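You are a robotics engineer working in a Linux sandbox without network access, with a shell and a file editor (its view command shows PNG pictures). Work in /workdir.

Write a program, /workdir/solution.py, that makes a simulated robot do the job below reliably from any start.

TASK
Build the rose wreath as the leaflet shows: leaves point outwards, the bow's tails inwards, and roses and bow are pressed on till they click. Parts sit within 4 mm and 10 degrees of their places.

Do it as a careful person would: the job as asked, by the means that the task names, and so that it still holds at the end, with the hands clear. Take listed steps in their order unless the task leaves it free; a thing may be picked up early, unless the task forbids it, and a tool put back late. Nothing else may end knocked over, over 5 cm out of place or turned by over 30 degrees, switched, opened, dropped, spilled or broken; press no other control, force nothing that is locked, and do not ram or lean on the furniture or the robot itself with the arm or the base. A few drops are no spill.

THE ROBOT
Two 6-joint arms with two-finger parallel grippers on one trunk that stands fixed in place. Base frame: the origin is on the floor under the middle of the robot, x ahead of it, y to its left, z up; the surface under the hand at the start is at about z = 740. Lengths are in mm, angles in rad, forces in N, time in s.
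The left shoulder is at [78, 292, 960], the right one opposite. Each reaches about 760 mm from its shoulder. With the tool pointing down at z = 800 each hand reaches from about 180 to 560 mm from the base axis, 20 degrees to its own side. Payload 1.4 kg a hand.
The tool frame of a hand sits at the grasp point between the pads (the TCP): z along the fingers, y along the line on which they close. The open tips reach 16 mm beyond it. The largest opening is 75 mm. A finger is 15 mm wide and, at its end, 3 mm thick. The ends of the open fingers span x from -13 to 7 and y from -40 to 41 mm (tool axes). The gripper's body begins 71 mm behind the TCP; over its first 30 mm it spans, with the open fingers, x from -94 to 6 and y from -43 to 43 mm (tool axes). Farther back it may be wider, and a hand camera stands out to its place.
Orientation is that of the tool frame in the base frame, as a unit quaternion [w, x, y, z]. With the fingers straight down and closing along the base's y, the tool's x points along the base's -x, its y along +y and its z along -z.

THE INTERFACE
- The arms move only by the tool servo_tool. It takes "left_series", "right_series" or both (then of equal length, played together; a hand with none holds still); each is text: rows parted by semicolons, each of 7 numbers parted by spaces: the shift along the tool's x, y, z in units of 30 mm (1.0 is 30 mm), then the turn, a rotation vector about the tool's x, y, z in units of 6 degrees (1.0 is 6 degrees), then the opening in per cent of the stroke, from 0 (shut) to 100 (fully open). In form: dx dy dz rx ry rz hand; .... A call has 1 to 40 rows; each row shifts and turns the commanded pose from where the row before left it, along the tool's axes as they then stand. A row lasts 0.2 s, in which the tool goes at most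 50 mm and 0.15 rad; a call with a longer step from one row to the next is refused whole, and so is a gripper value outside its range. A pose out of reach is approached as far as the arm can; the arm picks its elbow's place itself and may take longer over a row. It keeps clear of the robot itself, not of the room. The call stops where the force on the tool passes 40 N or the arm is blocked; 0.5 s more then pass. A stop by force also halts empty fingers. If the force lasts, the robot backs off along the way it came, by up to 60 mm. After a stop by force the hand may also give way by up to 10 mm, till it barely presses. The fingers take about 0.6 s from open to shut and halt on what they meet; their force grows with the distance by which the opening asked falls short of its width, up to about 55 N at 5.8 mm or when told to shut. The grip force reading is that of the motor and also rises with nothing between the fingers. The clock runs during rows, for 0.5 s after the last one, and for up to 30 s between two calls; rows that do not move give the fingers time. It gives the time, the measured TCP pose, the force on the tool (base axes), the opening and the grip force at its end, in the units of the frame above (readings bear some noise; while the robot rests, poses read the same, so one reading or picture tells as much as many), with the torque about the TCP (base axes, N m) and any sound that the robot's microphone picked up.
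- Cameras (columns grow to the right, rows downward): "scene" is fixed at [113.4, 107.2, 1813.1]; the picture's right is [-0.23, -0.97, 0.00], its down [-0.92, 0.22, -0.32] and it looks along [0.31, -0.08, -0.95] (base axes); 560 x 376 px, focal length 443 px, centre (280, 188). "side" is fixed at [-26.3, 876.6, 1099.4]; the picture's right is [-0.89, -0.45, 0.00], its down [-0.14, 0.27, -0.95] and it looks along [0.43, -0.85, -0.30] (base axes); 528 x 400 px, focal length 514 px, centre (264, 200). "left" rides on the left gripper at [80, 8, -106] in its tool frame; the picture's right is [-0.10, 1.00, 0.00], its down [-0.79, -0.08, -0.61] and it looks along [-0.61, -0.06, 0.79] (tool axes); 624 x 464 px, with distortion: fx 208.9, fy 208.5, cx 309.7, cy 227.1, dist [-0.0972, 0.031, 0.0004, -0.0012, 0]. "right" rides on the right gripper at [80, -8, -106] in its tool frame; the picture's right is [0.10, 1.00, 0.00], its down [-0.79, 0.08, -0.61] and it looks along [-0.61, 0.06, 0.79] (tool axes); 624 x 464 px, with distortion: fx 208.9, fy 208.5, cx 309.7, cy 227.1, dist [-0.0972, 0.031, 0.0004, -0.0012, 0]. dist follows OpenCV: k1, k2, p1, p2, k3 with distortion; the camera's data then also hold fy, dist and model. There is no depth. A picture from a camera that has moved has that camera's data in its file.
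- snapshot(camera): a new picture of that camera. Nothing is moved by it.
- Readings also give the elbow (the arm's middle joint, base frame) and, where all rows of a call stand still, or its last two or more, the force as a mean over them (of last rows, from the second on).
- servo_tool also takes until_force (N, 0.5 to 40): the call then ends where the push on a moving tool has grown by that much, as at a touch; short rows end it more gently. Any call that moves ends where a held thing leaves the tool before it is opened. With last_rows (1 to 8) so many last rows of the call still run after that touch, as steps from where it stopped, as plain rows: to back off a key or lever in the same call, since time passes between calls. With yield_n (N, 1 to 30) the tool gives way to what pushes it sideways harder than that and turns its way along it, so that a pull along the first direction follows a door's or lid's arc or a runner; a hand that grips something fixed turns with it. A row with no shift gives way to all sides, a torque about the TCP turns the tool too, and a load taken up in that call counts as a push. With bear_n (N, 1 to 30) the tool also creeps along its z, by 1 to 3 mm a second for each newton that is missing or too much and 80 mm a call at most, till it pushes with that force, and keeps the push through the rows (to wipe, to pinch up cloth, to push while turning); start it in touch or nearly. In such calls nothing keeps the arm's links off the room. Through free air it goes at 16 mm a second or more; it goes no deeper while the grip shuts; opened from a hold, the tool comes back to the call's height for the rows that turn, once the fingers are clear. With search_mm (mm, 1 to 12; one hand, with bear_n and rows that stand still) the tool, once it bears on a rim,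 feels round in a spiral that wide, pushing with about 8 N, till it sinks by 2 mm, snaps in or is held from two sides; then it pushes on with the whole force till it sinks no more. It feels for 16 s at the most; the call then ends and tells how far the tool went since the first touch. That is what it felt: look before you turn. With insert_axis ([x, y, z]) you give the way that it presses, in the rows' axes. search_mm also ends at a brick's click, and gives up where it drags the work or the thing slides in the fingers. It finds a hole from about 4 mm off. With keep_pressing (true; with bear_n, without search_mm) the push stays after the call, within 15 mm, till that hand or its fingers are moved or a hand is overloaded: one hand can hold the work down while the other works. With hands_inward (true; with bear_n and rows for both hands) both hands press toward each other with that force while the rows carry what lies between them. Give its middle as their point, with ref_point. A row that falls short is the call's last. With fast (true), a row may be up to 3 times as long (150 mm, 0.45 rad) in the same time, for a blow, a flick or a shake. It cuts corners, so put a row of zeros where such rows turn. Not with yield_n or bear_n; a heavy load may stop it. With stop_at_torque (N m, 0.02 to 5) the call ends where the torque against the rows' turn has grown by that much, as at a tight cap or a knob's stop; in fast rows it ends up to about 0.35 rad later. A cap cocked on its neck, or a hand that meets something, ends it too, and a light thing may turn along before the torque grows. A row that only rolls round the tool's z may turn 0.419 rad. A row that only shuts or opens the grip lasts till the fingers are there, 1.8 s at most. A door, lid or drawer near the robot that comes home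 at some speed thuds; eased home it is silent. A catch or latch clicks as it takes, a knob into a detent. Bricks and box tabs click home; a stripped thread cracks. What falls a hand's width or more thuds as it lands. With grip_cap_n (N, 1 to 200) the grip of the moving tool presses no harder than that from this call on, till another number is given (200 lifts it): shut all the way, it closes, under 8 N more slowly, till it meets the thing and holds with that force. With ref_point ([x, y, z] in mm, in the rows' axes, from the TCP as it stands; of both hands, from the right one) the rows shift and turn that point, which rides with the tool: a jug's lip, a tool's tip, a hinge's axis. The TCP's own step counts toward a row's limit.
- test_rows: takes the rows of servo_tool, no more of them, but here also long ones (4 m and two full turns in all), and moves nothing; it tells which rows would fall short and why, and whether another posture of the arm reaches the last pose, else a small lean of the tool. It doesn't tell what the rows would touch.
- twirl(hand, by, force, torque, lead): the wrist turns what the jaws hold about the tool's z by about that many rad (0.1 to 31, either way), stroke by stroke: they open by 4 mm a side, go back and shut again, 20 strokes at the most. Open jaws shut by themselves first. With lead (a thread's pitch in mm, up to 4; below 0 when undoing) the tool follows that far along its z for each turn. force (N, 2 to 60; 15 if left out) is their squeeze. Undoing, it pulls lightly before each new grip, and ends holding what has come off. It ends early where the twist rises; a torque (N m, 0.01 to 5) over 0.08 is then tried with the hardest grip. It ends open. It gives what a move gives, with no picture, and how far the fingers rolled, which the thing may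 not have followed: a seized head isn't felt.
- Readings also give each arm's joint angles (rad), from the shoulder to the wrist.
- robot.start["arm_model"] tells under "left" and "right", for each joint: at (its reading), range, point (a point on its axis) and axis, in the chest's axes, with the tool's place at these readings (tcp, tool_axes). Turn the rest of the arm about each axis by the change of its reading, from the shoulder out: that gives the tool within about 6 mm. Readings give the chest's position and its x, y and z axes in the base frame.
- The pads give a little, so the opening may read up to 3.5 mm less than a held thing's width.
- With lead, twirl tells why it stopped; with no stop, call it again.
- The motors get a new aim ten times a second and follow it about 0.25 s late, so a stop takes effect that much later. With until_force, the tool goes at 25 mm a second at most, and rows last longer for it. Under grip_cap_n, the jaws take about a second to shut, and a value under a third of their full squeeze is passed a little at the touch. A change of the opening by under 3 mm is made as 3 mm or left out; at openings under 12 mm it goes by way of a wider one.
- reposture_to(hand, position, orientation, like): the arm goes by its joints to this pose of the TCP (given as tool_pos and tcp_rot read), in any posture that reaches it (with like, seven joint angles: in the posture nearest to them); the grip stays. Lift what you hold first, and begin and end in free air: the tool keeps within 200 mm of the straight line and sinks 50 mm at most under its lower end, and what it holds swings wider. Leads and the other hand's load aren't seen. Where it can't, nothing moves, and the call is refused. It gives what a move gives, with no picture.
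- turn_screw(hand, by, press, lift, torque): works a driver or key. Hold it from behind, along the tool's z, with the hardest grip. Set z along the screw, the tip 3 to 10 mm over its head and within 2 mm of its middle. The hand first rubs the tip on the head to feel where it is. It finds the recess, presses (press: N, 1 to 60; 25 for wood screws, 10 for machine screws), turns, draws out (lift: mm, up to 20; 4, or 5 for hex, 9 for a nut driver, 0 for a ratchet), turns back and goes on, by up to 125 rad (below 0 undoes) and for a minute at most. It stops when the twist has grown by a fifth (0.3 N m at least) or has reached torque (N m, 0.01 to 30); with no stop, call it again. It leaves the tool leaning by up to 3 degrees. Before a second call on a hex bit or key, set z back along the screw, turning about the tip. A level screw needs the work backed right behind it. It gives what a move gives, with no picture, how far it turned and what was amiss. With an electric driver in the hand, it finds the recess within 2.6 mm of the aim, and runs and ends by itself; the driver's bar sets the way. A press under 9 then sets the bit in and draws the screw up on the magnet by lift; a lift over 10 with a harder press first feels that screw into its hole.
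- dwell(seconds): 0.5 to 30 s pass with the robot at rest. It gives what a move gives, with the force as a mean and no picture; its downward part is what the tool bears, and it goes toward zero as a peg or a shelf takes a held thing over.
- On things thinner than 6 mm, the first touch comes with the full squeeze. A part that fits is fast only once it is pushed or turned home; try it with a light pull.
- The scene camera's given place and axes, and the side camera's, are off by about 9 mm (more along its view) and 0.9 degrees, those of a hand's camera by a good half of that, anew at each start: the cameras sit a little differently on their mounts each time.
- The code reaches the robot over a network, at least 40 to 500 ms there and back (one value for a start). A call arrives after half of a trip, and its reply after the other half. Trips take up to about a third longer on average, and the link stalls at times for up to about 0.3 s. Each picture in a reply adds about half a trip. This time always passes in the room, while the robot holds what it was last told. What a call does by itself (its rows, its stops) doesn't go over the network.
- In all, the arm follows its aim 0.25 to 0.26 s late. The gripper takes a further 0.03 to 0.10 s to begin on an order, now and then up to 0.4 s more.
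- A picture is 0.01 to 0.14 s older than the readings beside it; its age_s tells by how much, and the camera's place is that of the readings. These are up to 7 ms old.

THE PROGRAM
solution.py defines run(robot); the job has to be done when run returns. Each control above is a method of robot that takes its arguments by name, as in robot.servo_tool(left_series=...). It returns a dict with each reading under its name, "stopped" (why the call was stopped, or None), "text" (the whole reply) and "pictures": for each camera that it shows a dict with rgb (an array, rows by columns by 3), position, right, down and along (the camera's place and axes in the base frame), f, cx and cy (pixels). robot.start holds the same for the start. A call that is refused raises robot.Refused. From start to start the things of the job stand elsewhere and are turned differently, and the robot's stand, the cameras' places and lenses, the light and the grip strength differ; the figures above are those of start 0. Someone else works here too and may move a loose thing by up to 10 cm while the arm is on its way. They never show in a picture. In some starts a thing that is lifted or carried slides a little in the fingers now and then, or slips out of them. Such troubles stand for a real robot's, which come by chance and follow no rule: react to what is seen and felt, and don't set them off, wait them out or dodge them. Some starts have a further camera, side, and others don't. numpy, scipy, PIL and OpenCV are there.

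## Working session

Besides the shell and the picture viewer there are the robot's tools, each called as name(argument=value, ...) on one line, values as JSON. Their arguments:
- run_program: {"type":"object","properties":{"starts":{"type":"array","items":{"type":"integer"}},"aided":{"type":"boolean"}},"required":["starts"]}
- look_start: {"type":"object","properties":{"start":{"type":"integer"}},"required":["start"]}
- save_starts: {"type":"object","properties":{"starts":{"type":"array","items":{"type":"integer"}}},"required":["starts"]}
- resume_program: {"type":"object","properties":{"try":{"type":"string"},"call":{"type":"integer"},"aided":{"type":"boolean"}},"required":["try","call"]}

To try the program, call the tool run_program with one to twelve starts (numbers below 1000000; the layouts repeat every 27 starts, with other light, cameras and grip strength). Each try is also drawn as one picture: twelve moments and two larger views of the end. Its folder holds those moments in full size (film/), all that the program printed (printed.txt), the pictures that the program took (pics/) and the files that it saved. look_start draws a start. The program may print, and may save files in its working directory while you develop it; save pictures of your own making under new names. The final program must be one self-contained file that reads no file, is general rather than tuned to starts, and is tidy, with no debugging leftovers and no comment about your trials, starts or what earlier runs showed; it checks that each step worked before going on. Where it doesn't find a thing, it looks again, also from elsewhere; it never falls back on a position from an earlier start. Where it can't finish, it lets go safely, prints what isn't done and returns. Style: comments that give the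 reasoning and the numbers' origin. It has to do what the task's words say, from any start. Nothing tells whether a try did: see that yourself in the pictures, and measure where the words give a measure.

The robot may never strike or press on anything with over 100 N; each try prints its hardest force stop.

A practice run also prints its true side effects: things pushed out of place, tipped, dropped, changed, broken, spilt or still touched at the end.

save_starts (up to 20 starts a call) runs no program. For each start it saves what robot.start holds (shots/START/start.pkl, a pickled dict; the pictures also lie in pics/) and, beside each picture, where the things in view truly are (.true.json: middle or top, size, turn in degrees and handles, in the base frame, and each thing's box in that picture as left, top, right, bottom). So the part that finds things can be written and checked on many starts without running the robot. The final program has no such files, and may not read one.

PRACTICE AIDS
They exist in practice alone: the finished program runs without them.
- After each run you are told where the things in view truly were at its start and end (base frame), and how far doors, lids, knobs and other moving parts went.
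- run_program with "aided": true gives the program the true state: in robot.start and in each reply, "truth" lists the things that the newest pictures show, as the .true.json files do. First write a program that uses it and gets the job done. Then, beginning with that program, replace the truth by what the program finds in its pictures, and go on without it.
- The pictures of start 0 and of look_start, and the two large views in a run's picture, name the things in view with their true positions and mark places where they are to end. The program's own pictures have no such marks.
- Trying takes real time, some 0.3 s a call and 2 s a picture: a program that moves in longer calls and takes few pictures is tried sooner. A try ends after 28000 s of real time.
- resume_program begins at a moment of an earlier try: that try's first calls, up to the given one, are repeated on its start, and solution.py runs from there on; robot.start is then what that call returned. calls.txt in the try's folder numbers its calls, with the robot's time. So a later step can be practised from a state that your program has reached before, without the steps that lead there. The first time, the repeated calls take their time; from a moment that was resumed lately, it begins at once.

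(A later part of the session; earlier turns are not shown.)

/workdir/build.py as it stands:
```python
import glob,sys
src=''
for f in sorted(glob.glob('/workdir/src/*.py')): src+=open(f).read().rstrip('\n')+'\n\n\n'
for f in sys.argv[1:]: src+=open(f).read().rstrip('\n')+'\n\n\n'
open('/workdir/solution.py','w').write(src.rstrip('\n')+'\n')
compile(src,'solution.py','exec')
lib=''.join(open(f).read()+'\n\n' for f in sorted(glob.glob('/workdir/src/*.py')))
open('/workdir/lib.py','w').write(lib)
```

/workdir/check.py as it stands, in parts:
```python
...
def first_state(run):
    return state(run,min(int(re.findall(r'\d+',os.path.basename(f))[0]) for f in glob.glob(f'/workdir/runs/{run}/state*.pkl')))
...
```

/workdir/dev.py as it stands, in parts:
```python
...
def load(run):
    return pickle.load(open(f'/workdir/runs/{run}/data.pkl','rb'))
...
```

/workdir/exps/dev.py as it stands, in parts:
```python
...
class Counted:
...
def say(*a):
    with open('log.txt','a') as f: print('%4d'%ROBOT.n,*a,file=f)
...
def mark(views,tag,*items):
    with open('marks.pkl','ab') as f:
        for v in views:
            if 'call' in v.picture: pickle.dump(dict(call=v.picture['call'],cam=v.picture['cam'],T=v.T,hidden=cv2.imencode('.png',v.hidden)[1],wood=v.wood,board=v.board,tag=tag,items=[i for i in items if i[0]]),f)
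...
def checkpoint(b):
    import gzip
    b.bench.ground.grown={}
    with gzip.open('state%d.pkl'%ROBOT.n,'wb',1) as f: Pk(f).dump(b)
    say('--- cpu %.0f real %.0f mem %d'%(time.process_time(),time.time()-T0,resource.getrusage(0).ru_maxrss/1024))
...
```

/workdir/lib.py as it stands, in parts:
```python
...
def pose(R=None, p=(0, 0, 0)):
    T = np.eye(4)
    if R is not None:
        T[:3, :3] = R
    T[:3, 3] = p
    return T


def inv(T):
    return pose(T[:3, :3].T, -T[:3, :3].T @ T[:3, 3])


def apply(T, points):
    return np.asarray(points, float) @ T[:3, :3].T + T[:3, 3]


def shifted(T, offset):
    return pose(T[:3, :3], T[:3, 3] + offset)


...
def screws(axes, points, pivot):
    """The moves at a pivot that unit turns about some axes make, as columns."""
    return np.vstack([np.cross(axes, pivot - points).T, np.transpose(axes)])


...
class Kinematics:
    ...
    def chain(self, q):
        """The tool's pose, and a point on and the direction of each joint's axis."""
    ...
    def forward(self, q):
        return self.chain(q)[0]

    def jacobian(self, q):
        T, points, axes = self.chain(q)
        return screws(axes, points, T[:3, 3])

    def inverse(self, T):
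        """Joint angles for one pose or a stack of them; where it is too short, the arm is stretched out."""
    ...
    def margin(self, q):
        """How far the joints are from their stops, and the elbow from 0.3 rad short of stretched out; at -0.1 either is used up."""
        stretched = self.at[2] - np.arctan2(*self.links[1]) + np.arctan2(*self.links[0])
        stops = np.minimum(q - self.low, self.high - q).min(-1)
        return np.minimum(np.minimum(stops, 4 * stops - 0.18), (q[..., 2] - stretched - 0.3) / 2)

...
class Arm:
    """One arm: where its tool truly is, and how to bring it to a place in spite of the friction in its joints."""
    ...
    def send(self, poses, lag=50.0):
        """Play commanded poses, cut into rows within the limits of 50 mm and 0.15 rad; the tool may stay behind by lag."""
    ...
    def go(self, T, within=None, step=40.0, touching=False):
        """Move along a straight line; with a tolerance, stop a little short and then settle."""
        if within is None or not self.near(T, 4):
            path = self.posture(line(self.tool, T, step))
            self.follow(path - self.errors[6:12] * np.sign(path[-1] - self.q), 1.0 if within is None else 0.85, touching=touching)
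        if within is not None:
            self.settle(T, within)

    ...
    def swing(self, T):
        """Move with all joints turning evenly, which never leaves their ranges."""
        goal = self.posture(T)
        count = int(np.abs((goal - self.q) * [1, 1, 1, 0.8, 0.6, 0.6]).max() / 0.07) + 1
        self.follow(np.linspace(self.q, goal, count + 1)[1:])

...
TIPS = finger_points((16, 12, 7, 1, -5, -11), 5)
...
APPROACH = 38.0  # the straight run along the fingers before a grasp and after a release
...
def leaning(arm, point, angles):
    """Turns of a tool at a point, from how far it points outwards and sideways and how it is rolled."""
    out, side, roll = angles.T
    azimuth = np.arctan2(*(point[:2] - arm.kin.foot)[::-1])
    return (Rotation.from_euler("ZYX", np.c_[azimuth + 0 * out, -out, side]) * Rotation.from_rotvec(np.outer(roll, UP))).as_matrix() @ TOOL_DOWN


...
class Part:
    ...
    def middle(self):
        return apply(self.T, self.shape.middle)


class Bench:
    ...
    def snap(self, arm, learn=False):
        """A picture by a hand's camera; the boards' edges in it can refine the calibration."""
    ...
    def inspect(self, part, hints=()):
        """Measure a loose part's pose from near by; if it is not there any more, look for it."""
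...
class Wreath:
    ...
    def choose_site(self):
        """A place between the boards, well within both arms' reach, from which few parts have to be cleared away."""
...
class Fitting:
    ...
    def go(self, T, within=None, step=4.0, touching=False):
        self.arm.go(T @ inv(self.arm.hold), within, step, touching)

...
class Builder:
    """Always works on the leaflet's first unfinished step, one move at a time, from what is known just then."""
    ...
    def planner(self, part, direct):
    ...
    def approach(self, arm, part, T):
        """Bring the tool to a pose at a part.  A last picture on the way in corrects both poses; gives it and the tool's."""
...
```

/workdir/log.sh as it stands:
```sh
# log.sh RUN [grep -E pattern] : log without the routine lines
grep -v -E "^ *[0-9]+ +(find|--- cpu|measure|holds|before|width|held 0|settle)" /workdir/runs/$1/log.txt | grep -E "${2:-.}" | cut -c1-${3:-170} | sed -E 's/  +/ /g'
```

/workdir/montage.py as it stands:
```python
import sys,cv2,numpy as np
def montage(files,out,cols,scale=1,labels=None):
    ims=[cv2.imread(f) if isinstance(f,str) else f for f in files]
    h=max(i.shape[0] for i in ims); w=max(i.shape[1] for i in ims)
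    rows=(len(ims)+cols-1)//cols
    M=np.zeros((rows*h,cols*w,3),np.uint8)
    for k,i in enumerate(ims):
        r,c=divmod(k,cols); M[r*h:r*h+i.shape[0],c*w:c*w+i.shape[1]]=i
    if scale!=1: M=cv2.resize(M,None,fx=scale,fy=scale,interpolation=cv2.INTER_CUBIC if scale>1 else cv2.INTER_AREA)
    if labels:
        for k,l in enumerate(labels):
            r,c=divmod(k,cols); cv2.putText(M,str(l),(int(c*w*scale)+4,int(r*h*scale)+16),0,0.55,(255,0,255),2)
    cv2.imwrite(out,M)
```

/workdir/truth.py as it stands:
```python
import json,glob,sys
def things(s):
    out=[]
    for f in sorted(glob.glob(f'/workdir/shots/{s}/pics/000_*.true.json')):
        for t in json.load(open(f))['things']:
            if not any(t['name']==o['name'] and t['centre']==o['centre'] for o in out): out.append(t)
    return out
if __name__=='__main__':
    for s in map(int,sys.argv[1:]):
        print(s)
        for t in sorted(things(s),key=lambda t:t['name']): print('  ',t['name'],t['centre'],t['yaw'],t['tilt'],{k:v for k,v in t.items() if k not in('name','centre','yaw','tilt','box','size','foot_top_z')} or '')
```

```bash
cd /workdir && export OMP_NUM_THREADS=1 && cat > exps/x.py <<'E'
def push(self, part, arm, T, move):
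    arm.opening = 0
    part.pushes += 1
    _, T = self.approach(arm, part, T)
    say('  at', (arm.tool-T)[:3,3], 'lowest', apply(arm.tool,TIPS)[:,2].min(), 'tip', apply(arm.tool,[0,0,16]), 'in leaf', apply(inv(part.T)@arm.tool,[0,0,16]))
    mark([self.bench.snap(arm)],'push',(part.kind,part.T))
    for s in (.25,.5,.75,1):
        arm.go(shifted(T, s*move), step=3, touching=True)
        say('  at', (arm.tool-shifted(T,s*move))[:3,3], 'lowest', apply(arm.tool,TIPS)[:,2].min(), 'in leaf', apply(inv(part.T)@arm.tool,[0,0,16]))
        mark([self.bench.snap(arm)],'push',(part.kind,part.T))
    arm.go(arm.tool @ pose(None, [0, 0, -APPROACH]), step=8)
Builder.push=push
def build(self):
    self.wreath.choose_site(); checkpoint(self)
    for xy in ([637,-190],[586,-241]):
        part=min(self.bench.parts,key=lambda p:np.linalg.norm(p.middle[:2]-xy))
        if np.linalg.norm(part.middle[:2]-xy)>20 or part.kind!='leaf': continue
        for _ in range(2):
                self.bench.inspect(part); planner=self.planner(part,True)[1]
                outlook,*push=planner.push()
                say("  push %.1f" % outlook, *([push[0].side, apply(push[1], [0, 0, 16]), push[2], push[1][:3, 2]] if push[0] else []))
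                if not push[0]: break
                self.push(part,*push)
Builder.build=build; STOP=lambda b:True
E
python3 build.py exps/dev.py exps/x.py
```

```text
(no output)
```

run_program(starts=[7,5], aided=true)

```text
start 7: the program ran to its end; ended at 183 s after 92 calls; force stops 0; side effects: none; picture: runs/053_start7/film.png
truly, at the start (base frame, mm): looped wreath arc middle [593.0, 39.0, 751.0], turned -86.0 degrees; plain wreath arc middle [649.0, 253.0, 762.0], turned 59.0 degrees; plain wreath arc middle [536.0, 359.0, 765.0], turned -91.0 degrees; plain wreath arc middle [468.0, 360.0, 765.0], turned -91.0 degrees; leaf sprig middle [366.0, -46.0, 742.0], turned 6.0 degrees; leaf sprig middle [529.0, -219.0, 759.0], turned 2.0 degrees; leaf sprig middle [311.0, -328.0, 742.0], turned -80.0 degrees; leaf sprig middle [631.0, -110.0, 742.0], turned -38.0 degrees; leaf sprig middle [626.0, -188.0, 742.0], turned -63.0 degrees; wreath rose middle [496.0, 2.0, 756.0], turned -16.0 degrees; wreath rose middle [591.0, -346.0, 760.0], turned -8.0 degrees; wreath rose middle [454.0, -221.0, 770.0], turned -88.0 degrees; wreath rose middle [320.0, -188.0, 756.0], turned -122.0 degrees; wreath rose middle [435.0, -390.0, 756.0], turned -103.0 degrees; wreath rose middle [418.0, 45.0, 756.0], turned -109.0 degrees; satin bow middle [323.0, 120.0, 754.0], turned 1.0 degrees
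truly, at the end (base frame, mm): looped wreath arc middle [593.0, 39.0, 751.0], turned -86.0 degrees; plain wreath arc middle [649.0, 253.0, 762.0], turned 59.0 degrees; plain wreath arc middle [536.0, 359.0, 765.0], turned -91.0 degrees; plain wreath arc middle [468.0, 360.0, 765.0], turned -91.0 degrees; leaf sprig middle [366.0, -46.0, 742.0], turned 6.0 degrees; leaf sprig middle [529.0, -219.0, 759.0], turned 2.0 degrees; leaf sprig middle [311.0, -328.0, 742.0], turned -80.0 degrees; leaf sprig middle [631.0, -110.0, 742.0], turned -38.0 degrees; leaf sprig middle [626.0, -184.0, 750.0], turned -87.0 degrees; wreath rose middle [496.0, 2.0, 756.0], turned -16.0 degrees; wreath rose middle [591.0, -346.0, 760.0], turned -8.0 degrees; wreath rose middle [454.0, -221.0, 770.0], turned -88.0 degrees; wreath rose middle [320.0, -188.0, 756.0], turned -122.0 degrees; wreath rose middle [435.0, -390.0, 756.0], turned -103.0 degrees; wreath rose middle [418.0, 45.0, 756.0], turned -109.0 degrees; satin bow middle [323.0, 120.0, 754.0], turned 1.0 degrees

start 5: the program ran to its end; ended at 269 s after 116 calls; force stops 0; side effects: none; picture: runs/053_start5/film.png
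truly, at the start (base frame, mm): looped wreath arc middle [561.0, 70.0, 751.0], turned 78.0 degrees; plain wreath arc middle [588.0, 358.0, 758.0], turned -112.0 degrees; plain wreath arc middle [466.0, 374.0, 765.0], turned -106.0 degrees; plain wreath arc middle [400.0, 393.0, 765.0], turned -106.0 degrees; leaf sprig middle [294.0, 4.0, 742.0], turned 113.0 degrees; leaf sprig middle [477.0, -210.0, 759.0], turned 0.0 degrees; leaf sprig middle [577.0, -237.0, 742.0], turned -73.0 degrees; leaf sprig middle [558.0, -134.0, 749.0], turned 150.0 degrees; leaf sprig middle [681.0, -336.0, 742.0], turned 55.0 degrees; wreath rose middle [275.0, -107.0, 756.0], turned 115.0 degrees; wreath rose middle [327.0, -233.0, 770.0], turned 68.0 degrees; wreath rose middle [383.0, -152.0, 770.0], turned 85.0 degrees; wreath rose middle [385.0, -369.0, 756.0], turned 24.0 degrees; wreath rose middle [456.0, -369.0, 756.0], turned -30.0 degrees; wreath rose middle [394.0, -16.0, 756.0], turned 28.0 degrees; satin bow middle [395.0, 133.0, 754.0], turned 129.0 degrees
truly, at the end (base frame, mm): looped wreath arc middle [561.0, 70.0, 751.0], turned 78.0 degrees; plain wreath arc middle [588.0, 358.0, 758.0], turned -112.0 degrees; plain wreath arc middle [466.0, 374.0, 765.0], turned -106.0 degrees; plain wreath arc middle [400.0, 393.0, 765.0], turned -106.0 degrees; leaf sprig middle [294.0, 4.0, 742.0], turned 113.0 degrees; leaf sprig middle [477.0, -210.0, 759.0], turned 0.0 degrees; leaf sprig middle [577.0, -237.0, 742.0], turned -72.0 degrees; leaf sprig middle [558.0, -134.0, 749.0], turned 150.0 degrees; leaf sprig middle [681.0, -336.0, 742.0], turned 55.0 degrees; wreath rose middle [275.0, -107.0, 756.0], turned 115.0 degrees; wreath rose middle [327.0, -233.0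, 770.0], turned 68.0 degrees; wreath rose middle [383.0, -152.0, 770.0], turned 85.0 degrees; wreath rose middle [385.0, -369.0, 756.0], turned 24.0 degrees; wreath rose middle [456.0, -369.0, 756.0], turned -30.0 degrees; wreath rose middle [394.0, -16.0, 756.0], turned 28.0 degrees; satin bow middle [395.0, 133.0, 754.0], turned 129.0 degrees
```

```bash
cd /workdir && export OMP_NUM_THREADS=1 && ./log.sh 053_start7 "push|at |Error" 200; ./log.sh 053_start5 "push|at |Error" 200; python3 seen.py 053_start7 110 1-200 5 - push; cp tmp/seen.png tmp/b.png; python3 seen.py 053_start5 110 1-200 5 - push; python3 -c "
import cv2,numpy as np
cv2.imwrite('tmp/a.png',np.vstack([cv2.imread('tmp/b.png'),cv2.imread('tmp/seen.png')]))"
```

```text
 45 push 4.8 right [ 651.9 -215.2 746.3] [17.3 30.4 0. ] [ 0.6 0.1 -0.8]
 60 at [ 0.1 -0.6 -0.8] lowest 741.7120569967109 tip [ 652.7 -215.3 746.4] in leaf [41.4 -0.6 24.6]
 62 at [4.1 0.2 4.4] lowest 747.0029342512687 in leaf [35.6 11.1 26.8]
 64 at [ 3.8 -0.3 4.6] lowest 747.2450447825178 in leaf [32. 17.8 24.4]
 66 at [3. 0.5 5.2] lowest 747.7802850664165 in leaf [26.9 24.9 21.4]
 68 at [ 3.5 -0.4 5.9] lowest 748.4710802022871 in leaf [23.6 32.3 19.7]
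 75 push 5.0 right [ 648.7 -215.1 745.9] [17.3 30.4 0. ] [ 0.4 0.5 -0.8]
 82 at [ 1. -0.1 0. ] lowest 741.4448412731069 tip [ 650.5 -215.2 745.8] in leaf [42.4 0.4 22.9]
 84 at [1.7 0.8 1.9] lowest 743.2923697358333 in leaf [37.1 8.9 21.3]
 86 at [ 3. -0.3 3.6] lowest 744.9780450941047 in leaf [33.8 17. 20.8]
 88 at [5. 1.1 5.1] lowest 746.5699112966169 in leaf [28.8 26.8 19. ]
 90 at [2.2 0.9 2.2] lowest 743.5966360506883 in leaf [25.6 31.3 13.1]
 61 push 5.2 right [ 602.3 -271.5 743.8] [16. 52.6 0. ] [ 0.3 0. -0.9]
 78 at [ 0.6 -0.2 -0.9] lowest 740.2403273360964 tip [ 603. -272.1 742.5] in leaf [49.3 7.7 23.8]
 80 at [ 3.7 -0.2 3.5] lowest 744.6626773416132 in leaf [38.1 18.5 21.6]
 82 at [3.8 0.1 5. ] lowest 746.1668388996458 in leaf [27.5 26.3 16.3]
 84 at [ 3.7 -0.6 5.1] lowest 746.2305659713928 in leaf [18.4 33.6 10.3]
 86 at [ 3.9 -0.2 5. ] lowest 746.1976442979952 in leaf [ 8.6 41.4 3.6]
 93 push 5.0 right [ 602.1 -271.5 743.9] [16.1 52.6 0. ] [ 0.3 0. -0.9]
 106 at [ 1.2 -0.1 0.1] lowest 741.5738959620221 tip [ 603.8 -271.2 744. ] in leaf [48.6 8.5 24.9]
 108 at [ 4.3 -0.9 4.2] lowest 745.6117187880678 in leaf [38.3 19. 22.7]
 110 at [ 4.4 -0.2 5.5] lowest 746.9345308955947 in leaf [27.6 27.1 17. ]
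 112 at [ 3.7 -0.4 3.9] lowest 745.3891842875685 in leaf [19. 33.8 9.3]
 114 at [ 4.2 -0.1 4.6] lowest 746.07570632201 in leaf [ 9.1 42.1 3.3]
```

View /workdir/tmp/a.png

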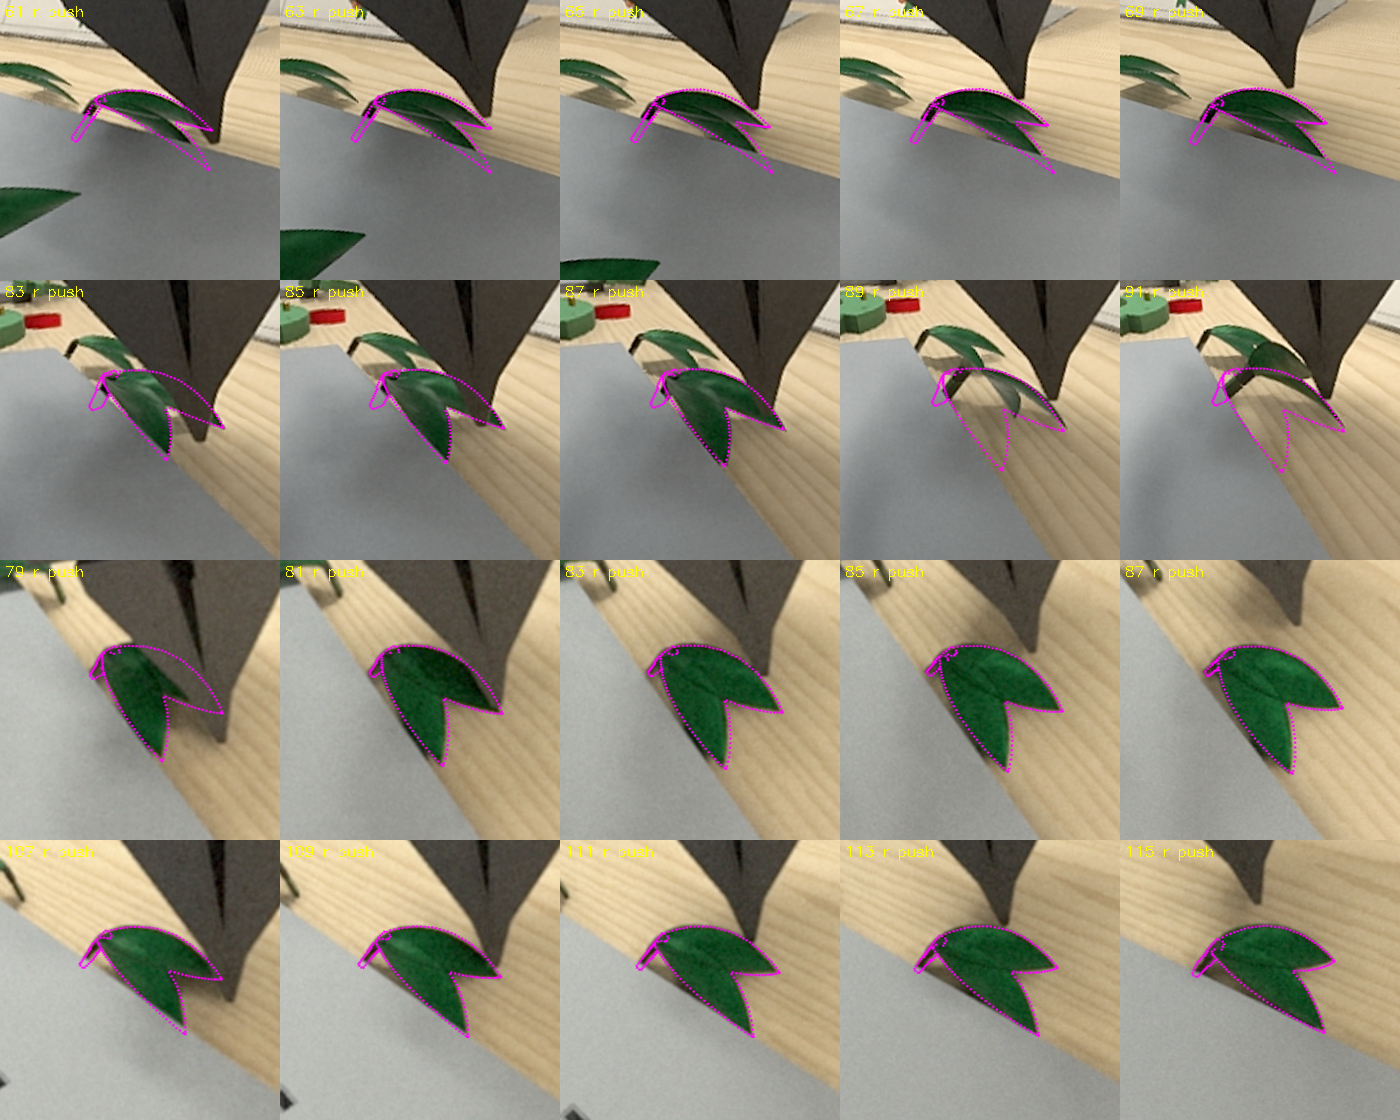

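```bash
cd /workdir && export OMP_NUM_THREADS=1 && cat > exps/band.py <<'E'
def run(robot):
    global ROBOT
    ROBOT=Counted(robot); arms=[Arm(ROBOT,'left'),Arm(ROBOT,'right')]; log=[]; rng=np.random.default_rng(0)
    for a in arms: a.swing(a.parking)
    for arm in arms:
        pure=arm.command
        for P,(r,lean,z) in enumerate(((250,0,860),(330,0,860),(400,.1,860),(450,.3,860),(500,.5,860),(550,.7,860),(580,.8,860),(500,.8,860),(400,.7,860),(300,.5,860),(300,.2,950),(450,.5,950))):
            p=np.r_[arm.kin.foot+r*np.array([np.cos(.3),-np.sin(.3)*arm.sign]),z]; T=pose(leaning(arm,p,np.array([[lean,0,0.3]]))[0],p)
            q0=arm.kin.inverse(T)
            if arm.kin.margin(q0)<.03: continue
            arm.send([arm.kin.forward(q) for q in np.linspace(arm.q,q0,8)],np.inf)
            for k in range(12):
                if k%2==0: w=rng.choice([-1,1],6); w[1:4]=[[1,-1,1],[1,1,-1],[1,-1,-1]][k//4]
                else: w=-w
                start=arm.kin.inverse(arm.command); goal=q0+w*np.array([.03,.05,.04,.04,.04,.04])
                arm.send([arm.kin.forward(q) for q in np.linspace(start,goal,6)[1:]]+[arm.kin.forward(goal)]*2,np.inf)
                log.append(dict(side=arm.side,P=P,k=k,r=r,lean=lean,w=w,start=start,cmd=arm.kin.inverse(arm.command),q=arm.q,room=arm.kin.margin(q0),J=arm.kin.jacobian(arm.q)))
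        arm.swing(arm.parking)
    pickle.dump(log,open('band.pkl','wb'))
E
python3 build.py exps/dev.py exps/band.py
```

```text
(no output)
```

run_program(starts=[7,3,5], aided=true)

```text
start 7: the program ran to its end; ended at 651 s after 316 calls; force stops 0; side effects: none; picture: runs/054_start7/film.png
truly, at the start (base frame, mm): looped wreath arc middle [593.0, 39.0, 751.0], turned -86.0 degrees; plain wreath arc middle [649.0, 253.0, 762.0], turned 59.0 degrees; plain wreath arc middle [536.0, 359.0, 765.0], turned -91.0 degrees; plain wreath arc middle [468.0, 360.0, 765.0], turned -91.0 degrees; leaf sprig middle [366.0, -46.0, 742.0], turned 6.0 degrees; leaf sprig middle [529.0, -219.0, 759.0], turned 2.0 degrees; leaf sprig middle [311.0, -328.0, 742.0], turned -80.0 degrees; leaf sprig middle [631.0, -110.0, 742.0], turned -38.0 degrees; leaf sprig middle [626.0, -188.0, 742.0], turned -63.0 degrees; wreath rose middle [496.0, 2.0, 756.0], turned -16.0 degrees; wreath rose middle [591.0, -346.0, 760.0], turned -8.0 degrees; wreath rose middle [454.0, -221.0, 770.0], turned -88.0 degrees; wreath rose middle [320.0, -188.0, 756.0], turned -122.0 degrees; wreath rose middle [435.0, -390.0, 756.0], turned -103.0 degrees; wreath rose middle [418.0, 45.0, 756.0], turned -109.0 degrees; satin bow middle [323.0, 120.0, 754.0], turned 1.0 degrees
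truly, at the end (base frame, mm): looped wreath arc middle [593.0, 39.0, 751.0], turned -86.0 degrees; plain wreath arc middle [649.0, 253.0, 762.0], turned 59.0 degrees; plain wreath arc middle [536.0, 359.0, 765.0], turned -91.0 degrees; plain wreath arc middle [468.0, 360.0, 765.0], turned -91.0 degrees; leaf sprig middle [366.0, -46.0, 742.0], turned 6.0 degrees; leaf sprig middle [529.0, -219.0, 759.0], turned 2.0 degrees; leaf sprig middle [311.0, -328.0, 742.0], turned -80.0 degrees; leaf sprig middle [631.0, -110.0, 742.0], turned -38.0 degrees; leaf sprig middle [626.0, -188.0, 742.0], turned -63.0 degrees; wreath rose middle [496.0, 2.0, 756.0], turned -16.0 degrees; wreath rose middle [591.0, -346.0, 760.0], turned -8.0 degrees; wreath rose middle [454.0, -221.0, 770.0], turned -88.0 degrees; wreath rose middle [320.0, -188.0, 756.0], turned -122.0 degrees; wreath rose middle [435.0, -390.0, 756.0], turned -103.0 degrees; wreath rose middle [418.0, 45.0, 756.0], turned -109.0 degrees; satin bow middle [323.0, 120.0, 754.0], turned 1.0 degrees

start 3: the program ran to its end; ended at 694 s after 316 calls; force stops 0; side effects: none; picture: runs/054_start3/film.png
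truly, at the start (base frame, mm): looped wreath arc middle [519.0, -14.0, 751.0], turned 80.0 degrees; plain wreath arc middle [544.0, 260.0, 765.0], turned 98.0 degrees; plain wreath arc middle [468.0, 235.0, 765.0], turned 98.0 degrees; plain wreath arc middle [391.0, 266.0, 765.0], turned -85.0 degrees; leaf sprig middle [394.0, 64.0, 742.0], turned -86.0 degrees; leaf sprig middle [477.0, -310.0, 759.0], turned 0.0 degrees; leaf sprig middle [595.0, -174.0, 742.0], turned 138.0 degrees; leaf sprig middle [293.0, -460.0, 742.0], turned -127.0 degrees; leaf sprig middle [417.0, -509.0, 742.0], turned -60.0 degrees; wreath rose middle [616.0, -365.0, 756.0], turned 26.0 degrees; wreath rose middle [253.0, -302.0, 756.0], turned 29.0 degrees; wreath rose middle [385.0, -330.0, 770.0], turned -108.0 degrees; wreath rose middle [361.0, -43.0, 756.0], turned -113.0 degrees; wreath rose middle [266.0, -222.0, 756.0], turned -135.0 degrees; wreath rose middle [260.0, -75.0, 756.0], turned 125.0 degrees; satin bow middle [309.0, 89.0, 754.0], turned -3.0 degrees
truly, at the end (base frame, mm): looped wreath arc middle [519.0, -14.0, 751.0], turned 80.0 degrees; plain wreath arc middle [544.0, 260.0, 765.0], turned 98.0 degrees; plain wreath arc middle [468.0, 235.0, 765.0], turned 98.0 degrees; plain wreath arc middle [391.0, 266.0, 765.0], turned -85.0 degrees; leaf sprig middle [394.0, 64.0, 742.0], turned -86.0 degrees; leaf sprig middle [477.0, -310.0, 759.0], turned 0.0 degrees; leaf sprig middle [595.0, -174.0, 742.0], turned 138.0 degrees; leaf sprig middle [293.0, -460.0, 742.0], turned -127.0 degrees; leaf sprig middle [417.0, -509.0, 742.0], turned -60.0 degrees; wreath rose middle [616.0, -365.0, 756.0], turned 26.0 degrees; wreath rose middle [253.0, -302.0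, 756.0], turned 29.0 degrees; wreath rose middle [385.0, -330.0, 770.0], turned -108.0 degrees; wreath rose middle [361.0, -43.0, 756.0], turned -113.0 degrees; wreath rose middle [266.0, -222.0, 756.0], turned -135.0 degrees; wreath rose middle [260.0, -75.0, 756.0], turned 125.0 degrees; satin bow middle [309.0, 89.0, 754.0], turned -3.0 degrees

start 5: the program ran to its end; ended at 736 s after 316 calls; force stops 0; side effects: none; picture: runs/054_start5/film.png
truly, at the start (base frame, mm): looped wreath arc middle [561.0, 70.0, 751.0], turned 78.0 degrees; plain wreath arc middle [588.0, 358.0, 758.0], turned -112.0 degrees; plain wreath arc middle [466.0, 374.0, 765.0], turned -106.0 degrees; plain wreath arc middle [400.0, 393.0, 765.0], turned -106.0 degrees; leaf sprig middle [294.0, 4.0, 742.0], turned 113.0 degrees; leaf sprig middle [477.0, -210.0, 759.0], turned 0.0 degrees; leaf sprig middle [577.0, -237.0, 742.0], turned -73.0 degrees; leaf sprig middle [558.0, -134.0, 749.0], turned 150.0 degrees; leaf sprig middle [681.0, -336.0, 742.0], turned 55.0 degrees; wreath rose middle [275.0, -107.0, 756.0], turned 115.0 degrees; wreath rose middle [327.0, -233.0, 770.0], turned 68.0 degrees; wreath rose middle [383.0, -152.0, 770.0], turned 85.0 degrees; wreath rose middle [385.0, -369.0, 756.0], turned 24.0 degrees; wreath rose middle [456.0, -369.0, 756.0], turned -30.0 degrees; wreath rose middle [394.0, -16.0, 756.0], turned 28.0 degrees; satin bow middle [395.0, 133.0, 754.0], turned 129.0 degrees
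truly, at the end (base frame, mm): looped wreath arc middle [561.0, 70.0, 751.0], turned 78.0 degrees; plain wreath arc middle [588.0, 358.0, 758.0], turned -112.0 degrees; plain wreath arc middle [466.0, 374.0, 765.0], turned -106.0 degrees; plain wreath arc middle [400.0, 393.0, 765.0], turned -106.0 degrees; leaf sprig middle [294.0, 4.0, 742.0], turned 113.0 degrees; leaf sprig middle [477.0, -210.0, 759.0], turned 0.0 degrees; leaf sprig middle [577.0, -237.0, 742.0], turned -73.0 degrees; leaf sprig middle [558.0, -134.0, 749.0], turned 150.0 degrees; leaf sprig middle [681.0, -336.0, 742.0], turned 55.0 degrees; wreath rose middle [275.0, -107.0, 756.0], turned 115.0 degrees; wreath rose middle [327.0, -233.0, 770.0], turned 68.0 degrees; wreath rose middle [383.0, -152.0, 770.0], turned 85.0 degrees; wreath rose middle [385.0, -369.0, 756.0], turned 24.0 degrees; wreath rose middle [456.0, -369.0, 756.0], turned -30.0 degrees; wreath rose middle [394.0, -16.0, 756.0], turned 28.0 degrees; satin bow middle [395.0, 133.0, 754.0], turned 129.0 degrees
```

```bash
cd /workdir && export OMP_NUM_THREADS=1 && cat > t_.py <<'E'
import pickle, numpy as np
np.set_printoptions(precision=0,suppress=True,linewidth=200)
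f=lambda a:' '.join('%3.0f'%x for x in a)
for run in ('054_start7','054_start3','054_start5'):
    L=pickle.load(open(f'runs/{run}/band.pkl','rb'))
    for side in ('left','right'):
      print(run,side)
      for P in range(12):
        S=[l for l in L if l['P']==P and l['side']==side]
        if not S: continue
        # only reversals
        a=[(S[k],S[k+1]) for k in range(0,12,2)]+[(S[k],S[k+1]) for k in range(1,11,4)]
        band=np.array([((y['cmd']-y['q'])-(x['cmd']-x['q']))*y['w']/2 for x,y in a[:6]])*1000
        mid=np.array([((y['q']-y['cmd'])+(x['q']-x['cmd']))/2 for x,y in a[:6]])*1000
        print('  r%d l%.1f room %.2f'%(S[0]['r'],S[0]['lean'],S[0]['room']),'| band',f(np.median(band,0)),'| sd',f(band.std(0)),'| mid',f(np.median(mid,0)))
E
python3 t_.py
```

```text
054_start7 left
  r250 l0.0 room 0.70 | band   7  16  17   9   9  10 | sd   1   3   2   2   1   2 | mid   3  -0   8  -3  -3   1
  r330 l0.0 room 0.59 | band   7  22  15   7   8  12 | sd   1   3   3   2   1   1 | mid   1   1   9  -4  -2   2
  r400 l0.1 room 0.46 | band   7  23  17  11   9  14 | sd   1   1   2   2   2   2 | mid   2  -0   8  -3   1   1
  r450 l0.3 room 0.46 | band   7  23  14  11   9  12 | sd   1   2   2   3   2   2 | mid   2  -0   8  -4  -1   3
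  r500 l0.5 room 0.46 | band   5  23  15  13   8  10 | sd   1   1   4   3   2   2 | mid   1   0   8  -3   1   1
  r550 l0.7 room 0.46 | band   5  24  14  15   8  11 | sd   1   1   3   2   2   1 | mid   3   0   8  -4   4   2
  r580 l0.8 room 0.44 | band   6  25  16  17   9  10 | sd   1   1   4   3   3   1 | mid   2  -1  10  -3   1   1
  r500 l0.8 room 0.67 | band   7  22  16  15   8  11 | sd   1   2   1   3   2   2 | mid   3   0   8  -3   2   2
  r400 l0.7 room 0.82 | band   7  18  14  15  10  10 | sd   1   2   2   3   2   1 | mid   2   1   7  -1   1   4
  r300 l0.5 room 0.64 | band   6  14  15  14   9  11 | sd   2   2   1   2   1   1 | mid   4   0   5  -1   0   5
  r300 l0.2 room 0.52 | band   6  16  15  10  10  11 | sd   1   1   1   1   1   1 | mid   0   0   5   1  -1   2
  r450 l0.5 room 0.49 | band   6  21  16  15  11  12 | sd   2   2   5   4   2   2 | mid   2   2   5  -1   2   2
054_start7 right
  r250 l0.0 room 0.70 | band   5  15  17  13  11   8 | sd   1   2   2   2   1   2 | mid   0   0   3  -1  -2  -1
  r330 l0.0 room 0.59 | band   5  21  14  11  12   9 | sd   2   1   3   3   1   1 | mid   1   1   4  -0  -2  -1
  r400 l0.1 room 0.46 | band   5  21  13  15  11   9 | sd   1   1   4   2   2   2 | mid   1   1   4  -2  -2  -1
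  r450 l0.3 room 0.46 | band   5  23  16  14  10   9 | sd   1   1   3   2   1   2 | mid   1   1   5  -2  -3   0
  r500 l0.5 room 0.46 | band   4  23  16  17  11   8 | sd   1   2   3   3   2   1 | mid   0   3   2  -1  -2   3
  r550 l0.7 room 0.46 | band   3  23  16  18   9   7 | sd   1   1   3   3   2   1 | mid   1   3   3   1  -1   1
  r580 l0.8 room 0.44 | band   4  23  15  19  11   8 | sd   1   1   4   2   2   2 | mid   0   1   4   2  -1   1
  r500 l0.8 room 0.67 | band   4  21  16  19   9   8 | sd   1   1   3   4   1   1 | mid   0   2   3   1  -1   1
  r400 l0.7 room 0.82 | band   5  18  18  19  11   9 | sd   1   1   2   2   2   1 | mid   2   2   4   1  -0   1
  r300 l0.5 room 0.64 | band   5  13  14  15  10   9 | sd   1   1   2   2   3   1 | mid   1   2   2   2  -1   1
  r300 l0.2 room 0.52 | band   5  15  15  15  10   9 | sd   2   3   2   2   0   1 | mid   1   1   1   1  -1   2
  r450 l0.5 room 0.49 | band   5  21  20  20  11   8 | sd   1   2   5   4   2   1 | mid   0   4   2   3  -1   1
054_start3 left
  r250 l0.0 room 0.70 | band   7  17  13  13  11  11 | sd   1   2   2   1   1   1 | mid  -1   2   1   1  -2  -0
  r330 l0.0 room 0.59 | band   7  21  14  10  12  12 | sd   1   2   3   3   2   2 | mid   0   3   2  -0  -0   1
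  r400 l0.1 room 0.46 | band   6  23  15  14  12  12 | sd   1   1   1   2   2   1 | mid   0   4   1   2  -0  -0
  r450 l0.3 room 0.46 | band   7  23  16  14  15  11 | sd   1   3   2   1   1   0 | mid   1   4   1   3   1   2
  r500 l0.5 room 0.46 | band   6  22  16  17  12  10 | sd   1   2   2   2   1   1 | mid   2   4   1   1   2   1
  r550 l0.7 room 0.46 | band   6  25  16  16  12  12 | sd   1   1   4   1   1   2 | mid   1   4  -0   3   2   2
  r580 l0.8 room 0.44 | band   7  24  16  18  14  12 | sd   1   2   3   3   1   1 | mid   1   4   2   1   2   2
  r500 l0.8 room 0.67 | band   5  23  16  19  13  11 | sd   2   2   2   4   2   1 | mid   1   2   3   2   0   1
  r400 l0.7 room 0.82 | band   8  17  16  20  13  11 | sd   1   2   2   3   2   2 | mid   1   3   2   2   1   2
  r300 l0.5 room 0.64 | band   8  15  15  17  11   9 | sd   2   2   2   2   2   3 | mid   1   2   0   5  -1   4
  r300 l0.2 room 0.52 | band   6  16  18  14  13  12 | sd   1   1   3   2   1   2 | mid   0   5  -2   5  -1   3
  r450 l0.5 room 0.49 | band   7  19  14  16  13  12 | sd   1   1   2   3   1   2 | mid   0   6  -0   5  -0   3
054_start3 right
  r250 l0.0 room 0.70 | band   6  18  12  13  14  10 | sd   1   2   3   2   1   1 | mid  -0   0   4   0  -2  -2
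  r330 l0.0 room 0.59 | band   6  22  14  11  13  10 | sd   1   2   2   2   2   1 | mid   1   4   1   2  -3  -2
  r400 l0.1 room 0.46 | band   5  25  13  10  13  10 | sd   1   2   5   4   1   1 | mid   1   3   1   4  -5  -2
  r450 l0.3 room 0.46 | band   5  24  14  11  12  11 | sd   1   2   4   3   1   1 | mid   1   3   5   1  -4   0
  r500 l0.5 room 0.46 | band   4  23  16  16  13  11 | sd   1   2   2   2   1   2 | mid   1   3   5   1  -5   1
  r550 l0.7 room 0.46 | band   5  24  15  19  13  11 | sd   1   1   4   4   2   2 | mid   1   2   3   1  -5   1
  r580 l0.8 room 0.44 | band   5  25  14  14  13  10 | sd   1   2   3   2   2   2 | mid   1   3   1   5  -3   1
  r500 l0.8 room 0.67 | band   6  23  13  19  11  11 | sd   1   1   3   2   2   1 | mid   2   3  -1   5  -1   1
  r400 l0.7 room 0.82 | band   5  21  17  19  14  12 | sd   2   2   2   3   2   1 | mid   1   2  -1   7  -2   1
  r300 l0.5 room 0.64 | band   5  15  15  17  13   9 | sd   1   2   3   3   1   1 | mid   1   2  -1   8  -4  -1
  r300 l0.2 room 0.52 | band   5  17  15  14  11  10 | sd   2   2   2   2   1   3 | mid  -1   5  -4   8  -4  -2
  r450 l0.5 room 0.49 | band   5  22  15  14  12  11 | sd   1   2   3   2   1   1 | mid   2   7  -4   7  -1   1
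054_start5 left
  r250 l0.0 room 0.70 | band   6  17  14  13  12  11 | sd   1   1   2   1   1   1 | mid   2   2   5  -3  -1  -1
  r330 l0.0 room 0.59 | band   7  21  14  14  11  11 | sd   1   2   2   3   1   1 | mid   1   2   7  -4  -1   1
  r400 l0.1 room 0.46 | band   8  24  14  12  14   9 | sd   1   2   3   4   2   1 | mid   1   1   6  -2  -0   1
  r450 l0.3 room 0.46 | band   6  24  13  15  12  11 | sd   1   2   5   4   2   1 | mid   1  -1  10  -5   1   2
  r500 l0.5 room 0.46 | band   7  24  13  16  11  10 | sd   1   1   5   4   2   1 | mid   1   3   5  -0   0   3
  r550 l0.7 room 0.46 | band   6  24  14  20  13  11 | sd   1   1   4   2   3   2 | mid   1   2   5  -3   2   1
  r580 l0.8 room 0.44 | band   5  24  17  20  12   8 | sd   1   2   4   2   1   1 | mid   1   1   7  -5   2  -1
  r500 l0.8 room 0.67 | band   6  23  17  20  12  10 | sd   2   2   3   3   2   1 | mid   1   2   7  -4   1   0
  r400 l0.7 room 0.82 | band   7  19  13  17  10  10 | sd   1   2   2   3   2   1 | mid   2   3   7  -5   1   4
  r300 l0.5 room 0.64 | band   7  15  16  17  11   9 | sd   2   2   2   1   2   2 | mid   1   1   7  -5  -0   2
  r300 l0.2 room 0.52 | band   8  17  15  13  14  10 | sd   2   1   2   1   1   1 | mid   1   2   6  -1   0   2
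  r450 l0.5 room 0.49 | band   6  21  15  17  12  10 | sd   1   1   3   2   1   1 | mid   0   3   4  -1  -1   3
054_start5 right
  r250 l0.0 room 0.70 | band   7  15  12  10  11  10 | sd   2   1   2   2   2   2 | mid  -2   3  -1   2   1   0
  r330 l0.0 room 0.59 | band   8  21  13  11  11  11 | sd   1   2   3   2   1   1 | mid  -1   5  -3   2   1   2
  r400 l0.1 room 0.46 | band   7  24  16  11  11  11 | sd   1   2   3   3   2   2 | mid  -2   3  -1   3   1   2
  r450 l0.3 room 0.46 | band   7  24  16  13  10  13 | sd   1   1   3   1   1   1 | mid  -1   2   1   2  -1   1
  r500 l0.5 room 0.46 | band   6  22  14  15  10  10 | sd   1   3   5   4   1   1 | mid  -2   4   1   2   1   2
  r550 l0.7 room 0.46 | band   7  25  15  18  10  11 | sd   1   1   4   2   2   1 | mid  -1   4   1   2   1   0
  r580 l0.8 room 0.44 | band   6  25  11  18  10  10 | sd   1   1   6   5   3   1 | mid  -0   3  -0   1   0  -0
  r500 l0.8 room 0.67 | band   6  22  15  18  10  11 | sd   0   1   3   2   1   2 | mid  -0   4  -1   4   2  -1
  r400 l0.7 room 0.82 | band   9  18  14  17  11  12 | sd   2   1   2   3   1   1 | mid   1   1  -0   3   4   3
  r300 l0.5 room 0.64 | band   6  14  14  16   8  11 | sd   1   1   1   4   1   1 | mid   1   6  -5   7   3   3
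  r300 l0.2 room 0.52 | band   7  16  15  14   9  10 | sd   2   2   2   1   1   2 | mid  -0   8  -6   7   0   5
  r450 l0.5 room 0.49 | band   7  22  16  16  10  10 | sd   1   2   5   2   1   1 | mid  -0   7  -6   8   2   3
```

```bash
cd /workdir && export OMP_NUM_THREADS=1 && cat > t_.py <<'E'
from dev import *
np.set_printoptions(precision=2,suppress=True,linewidth=200)
from check import first_state
b=first_state('053_start7'); X=[];Y=[]
for run in ('054_start7','054_start3','054_start5'):
    L=pickle.load(open(f'runs/{run}/band.pkl','rb'))
    for x,y in zip(L[::2],L[1::2]):
        kin=b.bench.arms[x['side']=='right'].kin
        q=(x['q']+y['q'])/2; T,p,a=kin.chain(q); hand=apply(T,[-44,0,-110])
        lev=lambda P:screws(a,p,P)[2]/1000
        X.append(np.r_[lev(hand),lev(p[2])[1],lev(T[:3,3]),x['P']]); Y.append(((y['cmd']-y['q'])-(x['cmd']-x['q']))*y['w']*500)
X=np.array(X);Y=np.array(Y)
for P in range(12):
    s=X[:,-1]==P; print(P,'hand',X[s,1:5].mean(0),'elbow %.2f'%X[s,6].mean(),'tool',X[s,8:12].mean(0),'band',Y[s].mean(0).round(1))
E
python3 t_.py; grep -n -B8 -A6 "blocked" runs/051_start3/log.txt | cut -c1-230 | tail -24
```

```text
0 hand [-0.27 -0.22  0.   -0.  ] elbow -0.05 tool [-0.23 -0.18  0.04 -0.  ] band [ 6.4 16.4 14.1 11.9 11.3 10.4]
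1 hand [-0.35 -0.23  0.   -0.  ] elbow -0.12 tool [-0.31 -0.19  0.04 -0.  ] band [ 6.6 21.2 14.6 11.3 11.1 11. ]
2 hand [-0.41 -0.25 -0.01 -0.  ] elbow -0.16 tool [-0.38 -0.22  0.02 -0.  ] band [ 6.3 23.3 15.  12.3 11.7 10.5]
3 hand [-0.44 -0.28 -0.04 -0.  ] elbow -0.16 tool [-0.43 -0.27 -0.03 -0.  ] band [ 6.4 23.6 15.  13.1 11.8 11.1]
4 hand [-0.46 -0.3  -0.06 -0.  ] elbow -0.16 tool [-0.48 -0.32 -0.08 -0.  ] band [ 5.4 23.3 15.  15.9 10.8  9.9]
5 hand [-0.49 -0.32 -0.08  0.  ] elbow -0.17 tool [-0.53 -0.36 -0.12  0.  ] band [ 5.6 24.4 15.1 17.8 10.6 10.2]
6 hand [-0.51 -0.33 -0.09  0.  ] elbow -0.18 tool [-0.56 -0.38 -0.14  0.  ] band [ 5.6 24.7 15.1 17.5 11.8 10. ]
7 hand [-0.43 -0.3  -0.09  0.  ] elbow -0.12 tool [-0.48 -0.35 -0.14  0.  ] band [ 5.6 22.  16.  18.2 10.6 10.5]
8 hand [-0.34 -0.29 -0.08  0.  ] elbow -0.05 tool [-0.38 -0.32 -0.12  0.  ] band [ 6.6 18.5 15.7 18.1 11.3 10.6]
9 hand [-0.26 -0.28 -0.06 -0.  ] elbow 0.01 tool [-0.28 -0.29 -0.08 -0.  ] band [ 6.4 14.7 14.8 15.8 10.5 10.1]
10 hand [-0.3  -0.28 -0.02 -0.  ] elbow -0.02 tool [-0.28 -0.25 -0.   -0.  ] band [ 6.3 16.4 15.5 13.4 11.2 10.2]
11 hand [-0.41 -0.31 -0.06  0.  ] elbow -0.10 tool [-0.43 -0.33 -0.08 -0.  ] band [ 6.1 20.8 15.1 16.3 11.4 10.6]
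821-1580       settle [-0. -4. 21. -5. -1.  2.] [ -4. -28.  29. -12.  -6.   6.] [ 4.3  5.8 -0.9]
822-1581       settle [-0. -4. -8.  5. -1.  1.] [ -4. -35.  15.  -7.  -6.   4.] [ 6.1  8.5 -1.3]
823-1582    peg over [ 2.7  3.4 17.8]
824-1583    peg down [-2.4  0.9  3.1] [-1.5 -1.6  5. ]
825-1584       press 8 [1.3 1.5 6.8] [-2.  5. -7.  5. -5. -1.] None
826-1585       press 14 [ 2.5  3.9 13.9] [  1.  -3.  21. -18.  -6.  -1.] None
827-1586       press 20 [-0.1 -0.  18.3] [  1.  -3.  27. -20. -11.  -2.] None
828-1587       press 26 [ 0.1 -0.2 23.5] [  2.   4.  27. -16. -13.  -1.] None
829:1588   !! ['heard: snap', 'stops so far: 1', 'stopped in row 4 (right hand): the arm was blocked; the commanded pose is now the measured one']
830:1588 SETBACK stopped in row 4 (right hand): the arm was blocked; the commanded pose is now the measured one
831-1588 --- cpu 178 real 1772 mem 556
832-1588   BRING 1.3 seat (2, 0) [453.7  69.1 781.6] lean 11 room 0.07
833-1589   !! ['stops so far: 1']
834-1590   !! ['stops so far: 1']
835-1591   !! ['stops so far: 1']
836-1592   !! ['stops so far: 1']
```

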